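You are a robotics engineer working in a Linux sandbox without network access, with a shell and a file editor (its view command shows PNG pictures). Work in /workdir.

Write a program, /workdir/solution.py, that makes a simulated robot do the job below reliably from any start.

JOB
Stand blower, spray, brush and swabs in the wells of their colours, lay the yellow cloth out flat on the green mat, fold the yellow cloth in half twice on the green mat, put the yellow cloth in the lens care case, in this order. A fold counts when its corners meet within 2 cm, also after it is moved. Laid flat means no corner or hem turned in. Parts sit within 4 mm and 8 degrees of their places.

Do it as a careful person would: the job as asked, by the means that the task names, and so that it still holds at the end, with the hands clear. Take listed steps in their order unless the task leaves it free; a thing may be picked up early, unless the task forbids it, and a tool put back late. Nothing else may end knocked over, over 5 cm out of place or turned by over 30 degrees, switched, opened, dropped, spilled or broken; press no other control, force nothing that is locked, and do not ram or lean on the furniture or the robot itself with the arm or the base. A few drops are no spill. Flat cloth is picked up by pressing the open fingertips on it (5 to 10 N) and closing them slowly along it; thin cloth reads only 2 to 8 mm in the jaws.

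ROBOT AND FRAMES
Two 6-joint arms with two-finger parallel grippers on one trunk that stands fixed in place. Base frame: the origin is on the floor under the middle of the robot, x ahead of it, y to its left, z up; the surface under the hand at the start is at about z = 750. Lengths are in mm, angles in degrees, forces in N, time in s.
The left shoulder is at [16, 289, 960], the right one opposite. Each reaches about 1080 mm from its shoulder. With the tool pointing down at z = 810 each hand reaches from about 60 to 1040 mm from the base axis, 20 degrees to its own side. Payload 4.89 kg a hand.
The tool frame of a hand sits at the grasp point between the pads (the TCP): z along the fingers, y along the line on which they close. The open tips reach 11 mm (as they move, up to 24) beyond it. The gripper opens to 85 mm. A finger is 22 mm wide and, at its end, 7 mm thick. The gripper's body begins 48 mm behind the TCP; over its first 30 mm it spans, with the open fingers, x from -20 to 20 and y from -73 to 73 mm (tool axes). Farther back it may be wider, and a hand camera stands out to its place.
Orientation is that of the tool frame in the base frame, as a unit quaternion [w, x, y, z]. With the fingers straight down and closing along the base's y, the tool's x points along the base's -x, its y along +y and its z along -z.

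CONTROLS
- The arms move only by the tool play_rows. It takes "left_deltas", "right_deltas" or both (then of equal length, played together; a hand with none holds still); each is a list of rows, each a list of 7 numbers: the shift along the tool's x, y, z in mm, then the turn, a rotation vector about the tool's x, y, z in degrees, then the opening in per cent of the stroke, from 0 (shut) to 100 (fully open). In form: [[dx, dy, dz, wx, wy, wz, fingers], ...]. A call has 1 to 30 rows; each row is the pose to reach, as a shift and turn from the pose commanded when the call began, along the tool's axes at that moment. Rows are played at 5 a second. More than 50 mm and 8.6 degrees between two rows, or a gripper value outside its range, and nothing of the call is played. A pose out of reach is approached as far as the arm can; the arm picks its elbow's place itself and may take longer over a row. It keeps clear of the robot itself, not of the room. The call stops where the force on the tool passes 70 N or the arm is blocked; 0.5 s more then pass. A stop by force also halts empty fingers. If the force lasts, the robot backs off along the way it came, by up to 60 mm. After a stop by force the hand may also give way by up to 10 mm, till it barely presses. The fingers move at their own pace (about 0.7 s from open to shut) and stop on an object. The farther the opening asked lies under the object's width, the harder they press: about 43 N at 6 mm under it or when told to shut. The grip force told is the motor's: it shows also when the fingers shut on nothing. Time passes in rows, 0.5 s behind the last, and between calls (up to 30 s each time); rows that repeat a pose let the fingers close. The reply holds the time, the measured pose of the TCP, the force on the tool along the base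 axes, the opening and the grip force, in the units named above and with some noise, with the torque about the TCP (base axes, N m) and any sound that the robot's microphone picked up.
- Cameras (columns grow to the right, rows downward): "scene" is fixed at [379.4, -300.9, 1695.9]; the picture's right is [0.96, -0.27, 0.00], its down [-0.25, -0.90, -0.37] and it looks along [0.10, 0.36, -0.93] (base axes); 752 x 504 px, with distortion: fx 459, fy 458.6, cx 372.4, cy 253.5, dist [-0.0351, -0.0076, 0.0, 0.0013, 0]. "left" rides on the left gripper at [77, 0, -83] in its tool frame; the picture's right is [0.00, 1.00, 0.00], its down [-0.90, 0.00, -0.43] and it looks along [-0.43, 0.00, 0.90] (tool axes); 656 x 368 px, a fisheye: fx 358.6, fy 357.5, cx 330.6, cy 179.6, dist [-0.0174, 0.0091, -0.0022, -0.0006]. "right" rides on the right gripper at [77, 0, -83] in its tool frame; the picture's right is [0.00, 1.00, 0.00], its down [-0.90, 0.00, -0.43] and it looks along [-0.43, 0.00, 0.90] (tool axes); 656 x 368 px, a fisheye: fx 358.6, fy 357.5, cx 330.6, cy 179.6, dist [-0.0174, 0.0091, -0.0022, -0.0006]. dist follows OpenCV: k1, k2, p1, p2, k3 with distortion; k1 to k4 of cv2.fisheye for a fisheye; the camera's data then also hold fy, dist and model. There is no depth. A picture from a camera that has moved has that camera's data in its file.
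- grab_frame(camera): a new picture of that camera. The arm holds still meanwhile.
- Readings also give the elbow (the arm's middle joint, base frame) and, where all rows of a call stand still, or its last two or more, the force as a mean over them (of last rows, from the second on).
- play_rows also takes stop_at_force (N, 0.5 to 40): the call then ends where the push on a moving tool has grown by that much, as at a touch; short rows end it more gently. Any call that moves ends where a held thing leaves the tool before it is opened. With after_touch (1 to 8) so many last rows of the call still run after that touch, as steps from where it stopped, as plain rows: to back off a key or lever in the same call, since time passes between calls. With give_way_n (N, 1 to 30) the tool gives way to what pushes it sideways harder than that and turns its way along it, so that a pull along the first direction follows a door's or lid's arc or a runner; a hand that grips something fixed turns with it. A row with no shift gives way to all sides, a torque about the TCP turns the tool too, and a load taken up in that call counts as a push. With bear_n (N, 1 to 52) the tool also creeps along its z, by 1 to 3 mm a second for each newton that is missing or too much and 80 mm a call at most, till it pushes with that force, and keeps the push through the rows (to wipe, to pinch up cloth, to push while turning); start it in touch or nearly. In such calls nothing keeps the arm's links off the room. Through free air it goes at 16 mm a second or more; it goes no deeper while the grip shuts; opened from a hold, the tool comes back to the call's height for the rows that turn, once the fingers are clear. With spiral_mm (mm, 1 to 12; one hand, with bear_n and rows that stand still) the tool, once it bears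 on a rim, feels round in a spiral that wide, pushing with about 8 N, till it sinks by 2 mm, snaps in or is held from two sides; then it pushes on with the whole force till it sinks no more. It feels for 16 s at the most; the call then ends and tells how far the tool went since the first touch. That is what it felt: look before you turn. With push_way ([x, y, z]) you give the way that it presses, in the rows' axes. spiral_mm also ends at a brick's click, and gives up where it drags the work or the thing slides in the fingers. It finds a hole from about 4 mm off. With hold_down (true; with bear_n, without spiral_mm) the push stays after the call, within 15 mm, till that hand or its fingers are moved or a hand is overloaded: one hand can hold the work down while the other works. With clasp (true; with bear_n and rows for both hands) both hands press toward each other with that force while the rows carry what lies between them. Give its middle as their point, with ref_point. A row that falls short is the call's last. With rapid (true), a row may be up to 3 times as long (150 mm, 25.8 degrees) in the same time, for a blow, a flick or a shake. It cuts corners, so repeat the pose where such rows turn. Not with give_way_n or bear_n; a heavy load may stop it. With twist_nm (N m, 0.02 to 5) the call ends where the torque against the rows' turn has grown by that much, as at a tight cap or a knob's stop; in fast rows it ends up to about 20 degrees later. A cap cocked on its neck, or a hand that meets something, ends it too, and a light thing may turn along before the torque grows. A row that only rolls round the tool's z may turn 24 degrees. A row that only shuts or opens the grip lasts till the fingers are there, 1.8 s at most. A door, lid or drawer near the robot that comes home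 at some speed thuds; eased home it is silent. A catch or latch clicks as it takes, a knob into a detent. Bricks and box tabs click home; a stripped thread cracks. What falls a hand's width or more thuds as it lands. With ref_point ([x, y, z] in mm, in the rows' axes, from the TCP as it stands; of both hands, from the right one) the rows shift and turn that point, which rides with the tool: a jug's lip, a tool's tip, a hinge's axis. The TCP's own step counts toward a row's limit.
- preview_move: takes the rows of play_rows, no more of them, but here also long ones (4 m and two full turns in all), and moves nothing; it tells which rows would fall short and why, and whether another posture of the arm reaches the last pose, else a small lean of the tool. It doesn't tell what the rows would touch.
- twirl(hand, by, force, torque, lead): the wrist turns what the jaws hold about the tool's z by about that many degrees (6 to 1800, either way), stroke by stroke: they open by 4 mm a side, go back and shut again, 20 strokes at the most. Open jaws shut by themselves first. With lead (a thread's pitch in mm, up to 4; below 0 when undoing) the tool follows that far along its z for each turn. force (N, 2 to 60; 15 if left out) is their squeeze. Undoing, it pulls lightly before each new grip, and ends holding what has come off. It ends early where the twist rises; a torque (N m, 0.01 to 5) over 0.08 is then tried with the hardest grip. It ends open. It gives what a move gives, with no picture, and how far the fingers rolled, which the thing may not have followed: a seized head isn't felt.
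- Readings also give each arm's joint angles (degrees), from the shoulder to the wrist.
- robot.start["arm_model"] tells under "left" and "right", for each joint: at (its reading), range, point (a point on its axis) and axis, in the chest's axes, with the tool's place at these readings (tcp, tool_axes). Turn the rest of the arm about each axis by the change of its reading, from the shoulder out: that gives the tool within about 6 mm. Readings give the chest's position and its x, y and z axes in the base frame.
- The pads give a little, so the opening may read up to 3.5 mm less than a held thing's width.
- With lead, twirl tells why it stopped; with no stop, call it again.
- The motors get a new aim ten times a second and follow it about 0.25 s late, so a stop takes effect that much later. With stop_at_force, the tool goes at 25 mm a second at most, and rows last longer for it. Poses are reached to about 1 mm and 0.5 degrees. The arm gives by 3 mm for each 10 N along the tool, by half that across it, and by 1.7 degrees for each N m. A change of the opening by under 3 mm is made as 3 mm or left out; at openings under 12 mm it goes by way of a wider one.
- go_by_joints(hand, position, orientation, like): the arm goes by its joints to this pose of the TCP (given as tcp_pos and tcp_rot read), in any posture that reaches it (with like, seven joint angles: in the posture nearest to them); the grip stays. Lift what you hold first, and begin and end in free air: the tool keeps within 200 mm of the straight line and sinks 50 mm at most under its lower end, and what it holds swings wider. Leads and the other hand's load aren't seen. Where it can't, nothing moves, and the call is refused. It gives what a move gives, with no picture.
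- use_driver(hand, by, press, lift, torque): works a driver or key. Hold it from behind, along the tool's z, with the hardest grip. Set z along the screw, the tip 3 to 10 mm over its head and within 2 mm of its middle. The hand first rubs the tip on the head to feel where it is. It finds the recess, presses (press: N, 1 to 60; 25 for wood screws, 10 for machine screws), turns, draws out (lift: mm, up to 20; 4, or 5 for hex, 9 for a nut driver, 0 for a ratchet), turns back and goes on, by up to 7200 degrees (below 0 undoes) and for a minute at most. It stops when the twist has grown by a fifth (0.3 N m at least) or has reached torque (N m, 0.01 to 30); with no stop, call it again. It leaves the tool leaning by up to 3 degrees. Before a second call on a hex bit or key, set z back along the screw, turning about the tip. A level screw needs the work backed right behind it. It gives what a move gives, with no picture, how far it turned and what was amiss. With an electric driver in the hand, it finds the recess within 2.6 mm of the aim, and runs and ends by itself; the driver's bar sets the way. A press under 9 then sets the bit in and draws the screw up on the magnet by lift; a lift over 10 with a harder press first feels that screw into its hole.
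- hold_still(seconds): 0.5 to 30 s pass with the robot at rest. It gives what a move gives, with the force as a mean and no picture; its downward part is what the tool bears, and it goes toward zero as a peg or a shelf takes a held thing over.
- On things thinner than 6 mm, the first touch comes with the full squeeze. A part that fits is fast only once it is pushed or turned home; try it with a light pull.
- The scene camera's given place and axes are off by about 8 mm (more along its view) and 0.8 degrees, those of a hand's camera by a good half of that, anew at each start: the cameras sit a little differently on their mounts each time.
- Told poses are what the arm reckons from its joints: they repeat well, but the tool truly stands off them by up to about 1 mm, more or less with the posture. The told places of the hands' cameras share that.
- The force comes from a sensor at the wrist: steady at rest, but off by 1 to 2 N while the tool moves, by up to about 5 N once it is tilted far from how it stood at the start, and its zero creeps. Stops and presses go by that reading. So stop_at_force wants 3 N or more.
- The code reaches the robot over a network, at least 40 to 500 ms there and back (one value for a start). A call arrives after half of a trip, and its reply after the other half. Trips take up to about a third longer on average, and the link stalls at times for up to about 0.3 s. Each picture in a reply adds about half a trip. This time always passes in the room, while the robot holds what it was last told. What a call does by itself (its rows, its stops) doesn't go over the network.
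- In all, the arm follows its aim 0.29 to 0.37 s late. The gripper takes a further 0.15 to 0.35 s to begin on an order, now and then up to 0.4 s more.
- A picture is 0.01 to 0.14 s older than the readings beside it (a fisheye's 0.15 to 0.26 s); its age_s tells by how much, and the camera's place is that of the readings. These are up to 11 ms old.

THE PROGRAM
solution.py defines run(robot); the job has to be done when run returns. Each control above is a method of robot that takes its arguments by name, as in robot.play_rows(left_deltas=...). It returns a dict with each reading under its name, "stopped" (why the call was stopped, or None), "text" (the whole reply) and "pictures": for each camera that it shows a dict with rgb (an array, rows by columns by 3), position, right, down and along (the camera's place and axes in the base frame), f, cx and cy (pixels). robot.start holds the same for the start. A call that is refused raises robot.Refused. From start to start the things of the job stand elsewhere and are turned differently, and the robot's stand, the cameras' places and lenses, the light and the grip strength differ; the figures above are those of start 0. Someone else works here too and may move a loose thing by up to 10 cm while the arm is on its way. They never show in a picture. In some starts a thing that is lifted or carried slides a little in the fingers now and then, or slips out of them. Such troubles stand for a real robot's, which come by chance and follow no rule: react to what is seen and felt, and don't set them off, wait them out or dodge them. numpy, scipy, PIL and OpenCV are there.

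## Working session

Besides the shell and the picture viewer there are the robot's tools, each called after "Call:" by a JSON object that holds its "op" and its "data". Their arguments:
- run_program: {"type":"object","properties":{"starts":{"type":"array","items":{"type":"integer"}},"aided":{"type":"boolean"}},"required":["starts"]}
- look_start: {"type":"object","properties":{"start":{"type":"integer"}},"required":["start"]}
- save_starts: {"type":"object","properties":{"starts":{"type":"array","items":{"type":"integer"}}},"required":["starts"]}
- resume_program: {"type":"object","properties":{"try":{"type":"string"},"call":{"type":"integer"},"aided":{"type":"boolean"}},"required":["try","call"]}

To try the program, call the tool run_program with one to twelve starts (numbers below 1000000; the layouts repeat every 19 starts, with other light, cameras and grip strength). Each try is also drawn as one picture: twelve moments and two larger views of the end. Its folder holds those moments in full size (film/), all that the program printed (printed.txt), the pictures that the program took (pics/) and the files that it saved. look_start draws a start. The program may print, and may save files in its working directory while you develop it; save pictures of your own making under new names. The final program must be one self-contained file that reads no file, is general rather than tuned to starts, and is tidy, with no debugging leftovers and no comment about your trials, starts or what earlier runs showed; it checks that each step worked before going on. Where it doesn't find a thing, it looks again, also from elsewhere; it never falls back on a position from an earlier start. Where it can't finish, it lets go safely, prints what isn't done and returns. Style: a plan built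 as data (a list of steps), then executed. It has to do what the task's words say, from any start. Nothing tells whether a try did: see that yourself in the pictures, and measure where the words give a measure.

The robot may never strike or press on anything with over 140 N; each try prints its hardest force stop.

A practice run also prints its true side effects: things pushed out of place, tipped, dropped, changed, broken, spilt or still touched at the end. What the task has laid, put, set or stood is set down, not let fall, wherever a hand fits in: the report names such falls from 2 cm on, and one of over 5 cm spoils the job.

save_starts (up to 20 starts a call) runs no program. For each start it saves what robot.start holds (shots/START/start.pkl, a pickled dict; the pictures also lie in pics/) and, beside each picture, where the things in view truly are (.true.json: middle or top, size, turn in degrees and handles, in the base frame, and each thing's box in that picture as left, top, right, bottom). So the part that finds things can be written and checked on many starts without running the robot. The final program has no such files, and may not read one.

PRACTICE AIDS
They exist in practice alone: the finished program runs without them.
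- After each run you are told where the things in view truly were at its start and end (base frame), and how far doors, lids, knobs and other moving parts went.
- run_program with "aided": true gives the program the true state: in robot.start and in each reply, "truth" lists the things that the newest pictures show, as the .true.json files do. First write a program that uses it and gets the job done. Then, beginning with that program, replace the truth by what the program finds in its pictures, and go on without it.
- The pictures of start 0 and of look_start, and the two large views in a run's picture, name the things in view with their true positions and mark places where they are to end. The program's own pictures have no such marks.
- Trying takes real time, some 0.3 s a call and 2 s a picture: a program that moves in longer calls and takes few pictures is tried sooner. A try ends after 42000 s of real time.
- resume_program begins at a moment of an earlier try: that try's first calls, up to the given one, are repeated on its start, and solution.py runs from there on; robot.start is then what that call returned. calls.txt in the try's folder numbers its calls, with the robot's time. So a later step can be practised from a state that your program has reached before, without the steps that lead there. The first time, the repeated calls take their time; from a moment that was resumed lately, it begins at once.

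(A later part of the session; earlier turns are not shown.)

```bash
cd /workdir; ls; ls dev dev/src runs | head -120
```

```text
dev
pics
plotl.py
runs
shots
solution.py
start0
summ.py
summ.txt
truth.py
dev:
a1.py
a2.py
a3.py
a4.py
a5.py
a6.py
a7.py
base0.py
cl0.py
cm.py
counter
devhooks.py
e1.py
e2.py
e3.py
e4.py
e5.py
e6.py
e7.py
e8.py
lg.sh
lib.py
lib0.py
mk.sh
mont.py
mounts5.pkl
src
vis0.py
x0.py

dev/src:
10_camera.py
20_vision.py
30_motion.py
40_items.py

runs:
002_start0
003_start10
004_start15
004_start16
004_start4
005_start1
005_start13
005_start14
005_start3
005_start4
005_start9
006_start1
006_start11
006_start12
006_start14
006_start3
006_start9
007_start1
007_start14
007_start28
007_start31
007_start42
007_start49
007_start64
007_start73
008_start64
009_start64
010_start64
011_start14
```

```bash
cd /workdir; cat dev/src/10_camera.py dev/src/20_vision.py
```

```text
"""Stands four lens care items in their wells, spreads and folds the cloth, and packs it.

Lengths are in mm, angles in degrees, forces in N; places are in the base frame.
"""
import itertools
from collections import namedtuple

import cv2
import numpy as np
from scipy import ndimage
from scipy.optimize import least_squares, minimize
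from scipy.spatial.transform import Rotation as Rot

HANDS = ('left', 'right')
TABLE_Z = 750.0
MAT_Z = 752.0


class Trouble(Exception):
    """A step cannot be finished."""


# ---------------------------------------------------------------- plane geometry

def unit(angle):
    return np.array([np.cos(np.radians(angle)), np.sin(np.radians(angle))])


def heading(v):
    return float(np.degrees(np.arctan2(v[1], v[0])))


def turned(points, angle):
    c, s = unit(angle)
    return np.asarray(points, float) @ np.array([[c, s], [-s, c]])


def wrap(angle, near=0.0, period=360.0):
    return (angle - near + period / 2) % period - period / 2 + near


def norm(v):
    return np.linalg.norm(v, axis=-1)


def at(xy, z):
    return np.array([xy[0], xy[1], z], float)


def box_corners(middle, size, angle=0.0):
    signs = np.array([[1, 1], [-1, 1], [-1, -1], [1, -1]])
    return turned(signs * np.asarray(size) / 2, angle) + middle


def box_distance(points, middle, size, angle=0.0):
    """Signed distance of points from a rectangle, negative inside."""
    q = np.abs(turned(np.asarray(points) - middle, -angle)) - np.asarray(size) / 2
    return norm(np.maximum(q, 0)) + np.minimum(q.max(axis=-1), 0)


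# ---------------------------------------------------------------- cameras

class View:
    """A picture with its camera; `mount` is a small shift and turn of the camera in its own axes."""

    def __init__(self, picture, mount=None, gap=85.0):
        self.picture = picture
        self.rgb = np.ascontiguousarray(picture['rgb'])
        self.fisheye = picture.get('model') == 'fisheye'
        self.dist = np.array(picture.get('dist', np.zeros(5)), float)
        self.focal = np.array([picture['f'], picture.get('fy', picture['f'])])
        self.middle = np.array([picture['cx'], picture['cy']])
        self.told_axes = np.stack([picture[k] for k in ('right', 'down', 'along')], axis=1)
        self.eye, self.axes = self.pose(np.zeros(6) if mount is None else mount)
        self.clear = np.ones(self.rgb.shape[:2], np.uint8)
        if self.fisheye:
            finger = FINGER_SHUT + (FINGER_OPEN - FINGER_SHUT) * gap / 85
            for side in (1, -1):
                cv2.fillPoly(self.clear, [np.int32(finger * [side, 1] + self.middle)], 0)

    def pose(self, mount):
        turn = Rot.from_rotvec(mount[3:], degrees=True).as_matrix()
        return self.picture['position'] + self.told_axes @ mount[:3], self.told_axes @ turn

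    def project(self, points):
        x, y, z = np.moveaxis((np.asarray(points, float) - self.eye) @ self.axes, -1, 0)
        k = self.dist
        if self.fisheye:
            r = np.maximum(np.hypot(x, y), 1e-9)
            t = np.arctan2(r, z)
            gain = t * np.polyval([k[3], k[2], k[1], k[0], 1], t * t) / r
            u, v = x * gain, y * gain
            valid = t < 1.35
        else:
            a, b = x / np.maximum(z, 1), y / np.maximum(z, 1)
            r2 = a * a + b * b
            gain = np.polyval([k[4], k[1], k[0], 1], r2)
            u = a * gain + 2 * k[2] * a * b + k[3] * (r2 + 2 * a * a)
            v = b * gain + k[2] * (r2 + 2 * b * b) + 2 * k[3] * a * b
            valid = r2 < 1.6
        return np.where(valid[..., None], np.stack([u, v], -1) * self.focal + self.middle, -1000.0)

    def rays(self, pixels):
        """Unit rays through pixels, in the camera's own axes."""
        matrix = np.array([[self.focal[0], 0, self.middle[0]], [0, self.focal[1], self.middle[1]], [0, 0, 1]])
        undo = cv2.fisheye.undistortPoints if self.fisheye else cv2.undistortPoints
        flat = undo(np.asarray(pixels, float).reshape(-1, 1, 2), matrix, self.dist).reshape(-1, 2)
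        rays = np.column_stack([flat, np.ones(len(flat))])
        return rays / norm(rays)[:, None]

    def on_level(self, pixels, z):
        return hit_level(self.eye, self.rays(pixels) @ self.axes.T, z)

    def sample(self, image, points):
        uv = self.project(points).astype(np.float32)
        grid = uv.reshape(-1, uv.shape[-2], 2)
        out = cv2.remap(image, grid[..., 0], grid[..., 1], cv2.INTER_LINEAR)
        return out.reshape(uv.shape[:-1] + image.shape[2:])


def hit_level(eye, rays, z):
    return eye[:2] + rays[:, :2] * ((z - eye[2]) / np.minimum(rays[:, 2], -1e-3))[:, None]


# A finger's outline in a hand camera's picture, in pixels from the middle.
FINGER_OPEN = np.array([[325, 200], [275, 115], [200, 110], [150, 42], [105, 42], [90, 95], [115, 200]])
FINGER_SHUT = np.array([[290, 200], [130, 90], [60, 80], [38, 14], [-4, 14], [-4, 95], [-4, 200]])


class Plan:
    """A view redrawn from above on the level z: rows run along x, columns along y."""

    def __init__(self, view, middle, half, z, step=1.0):
        self.view, self.z, self.step = view, z, step
        self.origin = np.asarray(middle, float)[:2] - half
        count = int(2 * half / step) + 1
        self.xy = self.origin + step * np.stack(np.mgrid[:count, :count], -1)
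        uv = view.project(np.dstack([self.xy, np.full((count, count), z)])).astype(np.float32)
        self.rgb = cv2.remap(view.rgb, uv[..., 0], uv[..., 1], cv2.INTER_LINEAR)
        self.seen = cv2.remap(view.clear * 255, uv[..., 0], uv[..., 1], cv2.INTER_LINEAR) > 250

    def place(self, pixels):
        return self.origin + self.step * np.asarray(pixels, float)[..., ::-1]

    def read(self, image, xy):
        index = np.moveaxis((np.asarray(xy, float) - self.origin) / self.step, -1, 0)
        return ndimage.map_coordinates(image, index, order=1, mode='constant')


def peak(scores):
    """Place (column, row) and height of a map's peak, to a fraction of a cell."""
    _, top, _, (col, row) = cv2.minMaxLoc(scores)
    place = np.array([col, row], float)
    if 0 < col < scores.shape[1] - 1 and 0 < row < scores.shape[0] - 1:
        for axis, (a, b) in enumerate([(scores[row, col - 1], scores[row, col + 1]),
                                       (scores[row - 1, col], scores[row + 1, col])]):
            place[axis] += 0.5 * (b - a) / max(2 * top - a - b, 1e-6)
    return place, top


def common_marks(first, second, middle, search):
    """Rays of two views to the same marks in the grain of the table top."""
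    patch, plans, greys = 14, [], []
    for view in (first, second):
        plan = Plan(view, middle, 330, TABLE_Z)
        grey = np.log(plan.rgb.astype(np.float32)[..., :2].sum(axis=2) + 20)
        greys.append(cv2.GaussianBlur(grey, (0, 0), 1.2) - cv2.GaussianBlur(grey, (0, 0), 6))
        plans.append(plan)
    bare = [(is_colour(p.rgb, 'wood') | is_colour(p.rgb, 'green')) & p.seen for p in plans]
    usable = ndimage.minimum_filter(ndimage.median_filter(bare[0] & bare[1], 5), 2 * patch + 9, mode='constant')
    usable &= ndimage.minimum_filter(np.ones_like(usable), 2 * (patch + search) + 3, mode='constant')
    marks = cv2.goodFeaturesToTrack(greys[0], 250, 0.002, 12, mask=usable.astype(np.uint8), blockSize=13)
    pairs = []
    for col, row in ([] if marks is None else marks[:, 0].astype(int)):
        reach = patch + search
        scores = cv2.matchTemplate(greys[1][row - reach:row + reach + 1, col - reach:col + reach + 1],
                                   greys[0][row - patch:row + patch + 1, col - patch:col + patch + 1],
                                   cv2.TM_CCOEFF_NORMED)
        place, score = peak(scores)
        if score > 0.7 and np.abs(place - search).max() < search - 1:
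            pairs.append([[col, row], place - search + [col, row]])
    pairs = np.array(pairs, float).reshape(-1, 2, 2)
    rays = []
    for k, plan in enumerate(plans):
        points = np.column_stack([plan.place(pairs[:, k]), np.full(len(pairs), TABLE_Z)])
        rays.append((points - plan.view.eye) @ plan.view.axes)
    levels = np.where(plans[0].read(is_colour(plans[0].rgb, 'green') * 1.0, plans[0].place(pairs[:, 0])) > 0.5,
                      MAT_Z, TABLE_Z)
    return rays[0], rays[1], levels


def fit_mounts(shots, middle):
    """How each camera sits on its mount, from the agreement of its views of the table top."""
    names = sorted({name for name, _ in shots})
    spread = np.concatenate([[8, 8, 12, 0.8, 0.8, 0.8] if n == 'scene' else [4, 4, 4, 0.5, 0.5, 0.5]
                             for n in names])
    values, misses = np.zeros(6 * len(names)), np.zeros(0)
    for search in (26, 6):
        mounts = dict(zip(names, values.reshape(-1, 6)))
        views = [(name, View(picture, mounts[name])) for name, picture in shots]
        links = [(a, b, *common_marks(a[1], b[1], middle, search))
                 for a, b in itertools.combinations(views, 2)]

        def gaps(x):
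            trial = dict(zip(names, x.reshape(-1, 6)))
            out = []
            for a, b, rays_a, rays_b, levels in links:
                (eye_a, axes_a), (eye_b, axes_b) = a[1].pose(trial[a[0]]), b[1].pose(trial[b[0]])
                out.append(hit_level(eye_a, rays_a @ axes_a.T, levels) - hit_level(eye_b, rays_b @ axes_b.T, levels))
            return np.concatenate(out)

        for scale in (4.0, 0.7):
            values = least_squares(lambda x: np.concatenate([gaps(x).ravel(), x / spread]), values,
                                   loss='cauchy', f_scale=scale, x_scale=spread, max_nfev=25).x
        misses = norm(gaps(values))
    return dict(zip(names, values.reshape(-1, 6))), misses


# ---------------------------------------------------------------- colours

# Hue range (0 to 180, may wrap), least saturation, least brightness.
COLOURS = {
    'wood': (170, 15, 45, 30),
    'orange': (5, 18, 120, 70),
    'yellow': (18, 36, 70, 45),
    'green': (40, 88, 70, 25),
    'blue': (98, 120, 80, 35),
    'purple': (128, 158, 70, 30),
}


def is_colour(rgb, name):
    low, high, saturation, brightness = COLOURS[name]
    h, s, v = cv2.split(cv2.cvtColor(rgb, cv2.COLOR_RGB2HSV))
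    hue = (h >= low) & (h <= high) if low < high else (h >= low) | (h <= high)
    return hue & (s >= saturation) & (v >= brightness)


def ramp(x, low, high):
    return np.clip((x - low) / (high - low), 0, 1).astype(np.float32)


def likeness(rgb, name):
    """How much each pixel looks like the paint of an item or of its well, 0 to 1."""
    soft = cv2.GaussianBlur(rgb, (0, 0), 0.7)
    r, g, b = np.moveaxis(soft.astype(np.float32) + 4, -1, 0)
    top = np.maximum(np.maximum(r, g), b)
    colourless = ramp((top - np.minimum(np.minimum(r, g), b)) / top, 0.42, 0.25)
    if name == 'plain':
        return colourless
    if name == 'dark':
        return ramp(r / np.median(r), 0.75, 0.45)
    if name == 'orange':
        return is_colour(soft, name) * ramp((g - b) / top, 0.15, 0.27)
    if name == 'green':
        return is_colour(soft, name) * ramp(b / g, 0.67, 0.57)
    return is_colour(soft, name).astype(np.float32)


def largest_patch(mask):
    labels, count = ndimage.label(mask)
    return labels == 1 + np.argmax(np.bincount(labels.ravel())[1:]) if count else mask


def climb(score, start, steps):
    """The nearest maximum of a score."""
    start = np.asarray(start, float)
    found = minimize(lambda x: -score(x), start, method='Nelder-Mead',
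                     options={'initial_simplex': np.vstack([start, start + np.diag(steps)]),
                              'xatol': 0.03, 'fatol': 1e-4})
    return found.x, -found.fun


def grid(*ranges):
    """All combinations of (half width, step) offsets."""
    axes = [np.arange(-half, half + step / 2, step) for half, step in ranges]
    return np.stack(np.meshgrid(*axes, indexing='ij'), -1).reshape(-1, len(axes))


# ---------------------------------------------------------------- the mat

MAT_SIZE = np.array([296.0, 320.0])
Spot = namedtuple('Spot', 'middle angle')


def find_mat(views, near, half):
    """The mat, placed by its near, far and right edges; the case may cover its left part."""
    plans = [Plan(view, near, half, MAT_Z, 2.0) for view in views]
    green = np.any([is_colour(p.rgb, 'green') & p.seen for p in plans], axis=0)
    patch = largest_patch(ndimage.binary_opening(green, np.ones((9, 9))))
    if patch.sum() * 4 < 0.3 * MAT_SIZE.prod():
        return None
    points = plans[0].xy[patch & ~ndimage.binary_erosion(patch)]
    angle = min(np.arange(-20, 20.1, 0.25),
                key=lambda a: np.ptp(turned(points, -a)[:, 0]) - np.percentile(turned(points - points.mean(0), -a)[:, 1], 1)
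                + np.percentile(turned(points - points.mean(0), -a)[:, 1], 12))
    x, y = turned(points, -angle).T
    if abs(np.ptp(x) - MAT_SIZE[0]) > 25:
        return None
    middle = [(x.min() + x.max()) / 2, np.percentile(y, 6) - 1 + MAT_SIZE[1] / 2]
    return Spot(turned(middle, angle), float(angle))


# ---------------------------------------------------------------- the items

# parts: (colour, [(height, radius), ...]) from the foot up; well: place in the case's own axes.
Item = namedtuple('Item', 'name colour parts width grip_height well well_radius')
ITEMS = (
    Item('blower', 'orange', [('orange', [(0, 17), (20, 17), (32, 22), (52, 22), (68, 8)]),
                              ('dark', [(68, 6.5), (98, 2)])], 44, 56, (-68, 98.3), 20),
    Item('spray', 'blue', [('blue', [(0, 15), (58, 15)]),
                           ('plain', [(58, 9), (68, 9), (68.1, 6.5), (83, 6.5)])], 30, 53, (-18, 98.3), 18),
    Item('brush', 'green', [('green', [(0, 11), (48, 11)]), (None, [(48, 8.5), (60, 8.5)]),
                            ('plain', [(60, 8), (78, 11.5), (88, 6)])], 22, 50, (27, 98.3), 14),
    Item('swabs', 'purple', [('purple', [(0, 13), (62, 13)]),
                             ('plain', [(62, 14), (74, 14)])], 26, 48, (71, 98.3), 16),
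)
CIRCLE = np.array([unit(a) for a in range(0, 360, 6)])


def item_height(item):
    return item.parts[-1][1][-1][0]


def slices(item):
    """Height, radius and part number of thin slices of an item."""
    rows = []
    for number, (_, profile) in enumerate(item.parts):
        heights, radii = np.array(profile, float).T
        for h in np.linspace(heights[0], heights[-1], int(np.ptp(heights) / 2) + 1):
            rows.append((h, np.interp(h, heights, radii), number))
    return np.array(rows).T


def discs(item, eye, foot):
    """An upright item's slices as the eye throws them on the level of its foot."""
    heights, radii, numbers = slices(item)
    gain = (eye[2] - foot[2]) / (eye[2] - foot[2] - heights)
    return eye[:2] + (foot[:2] - eye[:2]) * gain[:, None], radii * gain, numbers.astype(int)


def outline(middles, radii):
    """Points and outward normals round a union of discs."""
    points = middles[:, None] + radii[:, None, None] * CIRCLE
    depth = (radii - norm(points[:, :, None] - middles)).max(axis=2)
    points, normals = points[depth < 0.02], np.broadcast_to(CIRCLE, points.shape)[depth < 0.02]
    _, keep = np.unique(np.round(points / 2.5), axis=0, return_index=True)
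    return points[keep], normals[keep]


def item_scores(view, item, feet):
    """For each foot place, how well the colours show the item upright there; and the share of it in view."""
    feet = np.asarray(feet, float)
    maps = {c: likeness(view.rgb, c) for c, _ in item.parts if c}
    clear = (view.clear * ~is_colour(view.rgb, 'yellow')).astype(np.float32)
    away = feet[:, :2] - view.eye[:2]
    distances = norm(away)
    along = away / np.maximum(distances, 1e-6)[:, None]
    across = along[:, ::-1] * [-1, 1]
    scores, shares = np.zeros(len(feet)), np.zeros(len(feet))
    bands = np.round(distances / 20)
    for band in np.unique(bands):
        chosen = np.flatnonzero(bands == band)
        foot = at(view.eye[:2] + [distances[chosen].mean(), 0], feet[0, 2])
        middles, radii, numbers = discs(item, view.eye, foot)
        middles = middles - foot[:2]
        rim, normals = outline(middles, radii)
        cells = grid((2 * radii.max() + middles[-1, 0], 3.0), (radii.max(), 3.0))
        inside = norm(cells[:, None] - middles) < radii
        owner = np.where(inside, numbers, -1).max(axis=1)

        def mean_of(image, local, most):
            local = local[np.linspace(0, len(local) - 1, min(most, len(local))).astype(int)]
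            xy = (feet[chosen, None, :2] + local[:, :1] * along[chosen, None] + local[:, 1:] * across[chosen, None])
            points = np.dstack([xy, np.full(xy.shape[:2], feet[0, 2])])
            seen = view.sample(clear, points)
            return (view.sample(image, points) * seen).sum(axis=1) / np.maximum(seen.sum(axis=1), 1), seen.mean(axis=1)

        body = cells[owner == 0] if (owner == 0).sum() > 5 else rim
        head_colour = item.parts[-1][0]
        in_body, share = mean_of(maps[item.colour], body, 50)
        round_body, _ = mean_of(maps[item.colour], rim + 4 * normals, 40)
        in_head, _ = mean_of(maps[head_colour], cells[owner == len(item.parts) - 1], 25)
        scores[chosen] = (in_body - round_body) * (0.4 + 0.6 * in_head)
        shares[chosen] = share
    return scores, shares


def edge_score(view, item, foot):
    """A score of the sideways shift of an upright item: the colour step across its outline."""
    plan = Plan(view, foot, 230, foot[2], 0.75)
    logs = np.log(cv2.GaussianBlur(plan.rgb.astype(np.float32), (0, 0), 0.8) + 12)
    layers = [logs[..., 1] * 0.7, (logs[..., 0] - logs[..., 1]) * 1.5, (logs[..., 1] - logs[..., 2]) * 1.5]
    middles, radii, _ = discs(item, view.eye, foot)
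    rim, normals = outline(middles, radii)
    nearest = np.abs(norm(rim[:, None] - middles) - radii).argmin(axis=1)
    gain = (radii / slices(item)[1])[nearest, None]
    keep = plan.read(ndimage.binary_erosion(plan.seen, iterations=6) * 1.0, rim) > 0.9
    rim, normals, gain = rim[keep], normals[keep], gain[keep]

    def score(shift):
        points = rim + gain * np.asarray(shift)[..., None, :]
        steps = [plan.read(layer, points + 1.2 * normals) - plan.read(layer, points - 1.2 * normals) for layer in layers]
        return np.sqrt(np.sqrt(np.square(steps).sum(axis=0))).sum(axis=-1) / 60
    return score


def find_item(views, item, near, half, level=TABLE_Z, exclude=None):
    """Where an item stands upright, or None."""
    def best_of(places):
        feet = np.column_stack([places, np.full(len(places), level)])
        scores, shares = np.moveaxis(np.array([item_scores(v, item, feet) for v in views]), 1, 0)
        weights = ramp(shares, 0.3, 0.7)
        total = (scores * weights).sum(axis=0) / np.maximum(weights.sum(axis=0), 1)
        return places[total.argmax()], total.max()

    places = np.asarray(near) + grid((half, 4.0), (half, 4.0))
    if exclude is not None:
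        places = places[~exclude(places)]
    place, score = best_of(places)
    place, score = best_of(place + grid((6, 1.0), (6, 1.0)))
    note('item', item.name, place, score)
    if score < 0.25:
        return None
    edges = [edge_score(v, item, at(place, level)) for v in views]
    shifts = grid((4, 1.0), (4, 1.0))
    start = shifts[sum(edge(shifts) for edge in edges).argmax()]
    return place + climb(lambda x: sum(edge(x) for edge in edges), start, [0.5, 0.5])[0]


# ---------------------------------------------------------------- the case

CASE_SIZE = np.array([200.0, 275.0])
CASE_TOP_Z, WELL_TOP_Z, CASE_FLOOR_Z = 779.0, 772.0, 755.0
TRAY_MIDDLE, TRAY_SIZE = np.array([0.0, -38.0]), np.array([194.0, 193.0])
CASE_WALLS = [((-98.5, -136), (-98.5, 136)), ((98.5, -136), (98.5, 136)), ((-98.5, -136), (98.5, -136)),
              ((-98.5, 136), (98.5, 136)), ((-98.5, 60), (98.5, 60))]


def on_case(case, local):
    return case.middle + turned(local, case.angle)


def ridge_score(view, points, normals, z, width):
    """A score of the case's place: how much brighter than their sides the given thin rims are."""
    image = np.log(cv2.GaussianBlur(view.rgb.astype(np.float32).sum(axis=2), (0, 0), 0.8) + 30)
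    local = points + np.array([0, -width, width])[:, None, None] * normals
    clear = cv2.erode(view.clear, np.ones((5, 5)), borderValue=0)

    def score(x):
        xy = turned(local, x[2]) + x[:2]
        uv = view.project(np.dstack([xy, np.full(xy.shape[:2], z + (x[3] if len(x) > 3 else 0))]))
        index = [uv[..., 1], uv[..., 0]]
        rim, one, other = ndimage.map_coordinates(image, index, order=1, mode='nearest')
        seen = ndimage.map_coordinates(clear, index, order=0).all(axis=0)
        return (np.tanh(2 * rim - one - other) * seen).sum() / len(points)
    return score


def wall_score(view):
    points = np.concatenate([np.linspace(a, b, 40) for a, b in CASE_WALLS])
    normals = np.concatenate([[(1, 0) if a[0] == b[0] else (0, 1)] * 40 for a, b in CASE_WALLS])
    return ridge_score(view, points, normals, CASE_TOP_Z, 3.5)


def ring_score(view, items):
    points = np.concatenate([item.well + item.well_radius * CIRCLE for item in items])
    return ridge_score(view, points, np.concatenate([CIRCLE] * len(items)), WELL_TOP_Z, 2.6)


def find_case(views, near, half):
    """The case, by its grey shape and the colours of its wells, then by the rims of its walls."""
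    step = 4.0
    plans = [Plan(view, near, half + 200, WELL_TOP_Z + 4, step / 2) for view in views]
    seen = np.maximum(sum(p.seen.astype(np.float32) for p in plans), 1)

    def merged(maps, size):
        return cv2.blur(sum(m * p.seen for m, p in zip(maps, plans)).astype(np.float32) / seen, (size, size))

    grey = merged([2 * likeness(p.rgb, 'plain') - 1 for p in plans], 5)
    paints = [merged([likeness(p.rgb, item.colour) for p in plans], 19) for item in ITEMS]
    body = grid((88, 44), (125, 25))
    body = body[body[:, 1] < 60]
    edge = np.concatenate([np.linspace(a, b, 6, endpoint=False) for a, b in
                           zip(box_corners(0, CASE_SIZE + 34), np.roll(box_corners(0, CASE_SIZE + 34), 1, axis=0))])
    margin, size = int(200 / (step / 2)), len(grey)

    def shifted(image, local, angle):
        rows, cols = np.round(turned(local, angle) / (step / 2)).astype(int) + margin
        return image[rows:rows + size - 2 * margin:2, cols:cols + size - 2 * margin:2]

    best = (-np.inf, None)
    for angle in np.arange(0, 360, 4.0):
        shape = (sum(shifted(grey, p, angle) for p in body) / len(body)
                 - sum(shifted(grey, p, angle) for p in edge) / len(edge))
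        colour = sum(np.minimum(shifted(paint, item.well, angle), 0.3) for paint, item in zip(paints, ITEMS))
        total = (shape + colour) * (colour > 0.35)
        index = np.unravel_index(total.argmax(), total.shape)
        if total[index] > best[0]:
            best = (total[index], np.array([*plans[0].xy[margin + 2 * index[0], margin + 2 * index[1]], angle]))
    if best[0] < 1.2:
        return None
    rims = [score for view in views for score in (wall_score(view), ring_score(view, ITEMS))]

    def score(x):
        return sum(rim(x) for rim in rims) / len(views)

    guess = best[1]
    for offsets in (grid((24, 3), (9, 3), (3, 1.5)), grid((3, 1), (3, 1), (1.5, 0.5))):
        guess = max(guess + np.column_stack([turned(offsets[:, :2], guess[2]), offsets[:, 2]]), key=score)
    guess, height = climb(score, guess, [0.5, 0.5, 0.3])
    note('case', guess, best[0], height)
    return Spot(guess[:2], wrap(guess[2])) if height > 0.15 else None


def find_well(view, case, item, empty):
    """From close by: the case as its bright rims show it, set by the item's own well; None if they are elsewhere."""
    rings, walls, own = ring_score(view, empty), wall_score(view), ring_score(view, [item])
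    guess = np.array([*case.middle, case.angle])
    guess = max(guess + grid((6, 1), (6, 1), (0, 1)), key=lambda x: rings(x) + walls(x))
    guess, _ = climb(lambda x: rings(x) + walls(x), [*guess, 0], [0.5, 0.5, 0.3, 1.0])
    shift, height = climb(lambda x: own([*(guess[:2] + x), *guess[2:]]), [0, 0], [0.4, 0.4])
    note('well', guess, shift, height)
    return Spot(guess[:2] + shift, wrap(guess[2])) if height > 0.25 and norm(shift) < 2.5 else None


# ---------------------------------------------------------------- the cloth

CLOTH_SIDE = 246.0
SPACING = 2.0       # between the points of an outline

# inward: heading of the bisector into the cloth; bend: how far the two sides are from straight.
Corner = namedtuple('Corner', 'tip inward angle bend index')


def find_cloth(view, near, half=280):
    """The cloth's outline from above, anticlockwise; None unless all of it is in view."""
    plan = Plan(view, near, half, MAT_Z + 2)
    yellow = ndimage.binary_opening(is_colour(cv2.GaussianBlur(plan.rgb, (0, 0), 0.8), 'yellow'), np.ones((3, 3)))
    patch = ndimage.binary_fill_holes(largest_patch(yellow & plan.seen))
    if patch.sum() < 4000 or (patch & ~ndimage.binary_erosion(plan.seen, iterations=3)).any():
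        return None
    contours, _ = cv2.findContours(patch.astype(np.uint8), cv2.RETR_EXTERNAL, cv2.CHAIN_APPROX_NONE)
    points = ndimage.gaussian_filter1d(plan.place(contours[0][:, 0]), 1.5, axis=0, mode='wrap')
    points = points if area_of(points) > 0 else points[::-1]
    points = np.vstack([points, points[:1]])
    along = np.concatenate([[0], np.cumsum(norm(np.diff(points, axis=0)))])
    return np.column_stack([np.interp(np.arange(0, along[-1], SPACING), along, c) for c in points.T])


def cross(a, b):
    return a[..., 0] * b[..., 1] - a[..., 1] * b[..., 0]


def area_of(outline):
    return cross(outline, np.roll(outline, -1, axis=0)).sum() / 2


def line_through(points):
    """A point, the direction and the scatter of the best line through points."""
    middle = points.mean(axis=0)
    _, spread, axes = np.linalg.svd(points - middle, full_matrices=False)
    return middle, axes[0] * np.sign(axes[0] @ (points[-1] - points[0])), spread[1] / np.sqrt(len(points))


def meeting(a, b):
    return a[0] + a[1] * cross(b[0] - a[0], b[1]) / cross(a[1], b[1])


def corners_of(outline):
    """The pointed places of an outline."""
    before, after = outline - np.roll(outline, 9, axis=0), np.roll(outline, -9, axis=0) - outline
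    turns = np.degrees(np.arctan2(cross(before, after), (before * after).sum(axis=1)))
    corners = []
    for index in np.flatnonzero((turns > 35) & (turns == ndimage.maximum_filter1d(turns, 15, mode='wrap'))):
        one, two = (line_through(outline.take(index + way * np.arange(2, 17), axis=0, mode='wrap')) for way in (1, -1))
        angle = wrap(heading(two[1]) - heading(one[1]), 180)
        if 20 < angle < 150:
            tip = meeting(one, two)
            tip = tip if norm(tip - outline[index]) < 5 else outline[index]
            corners.append(Corner(tip, heading(one[1]) + angle / 2, angle, max(one[2], two[2]), index))
    return corners
```

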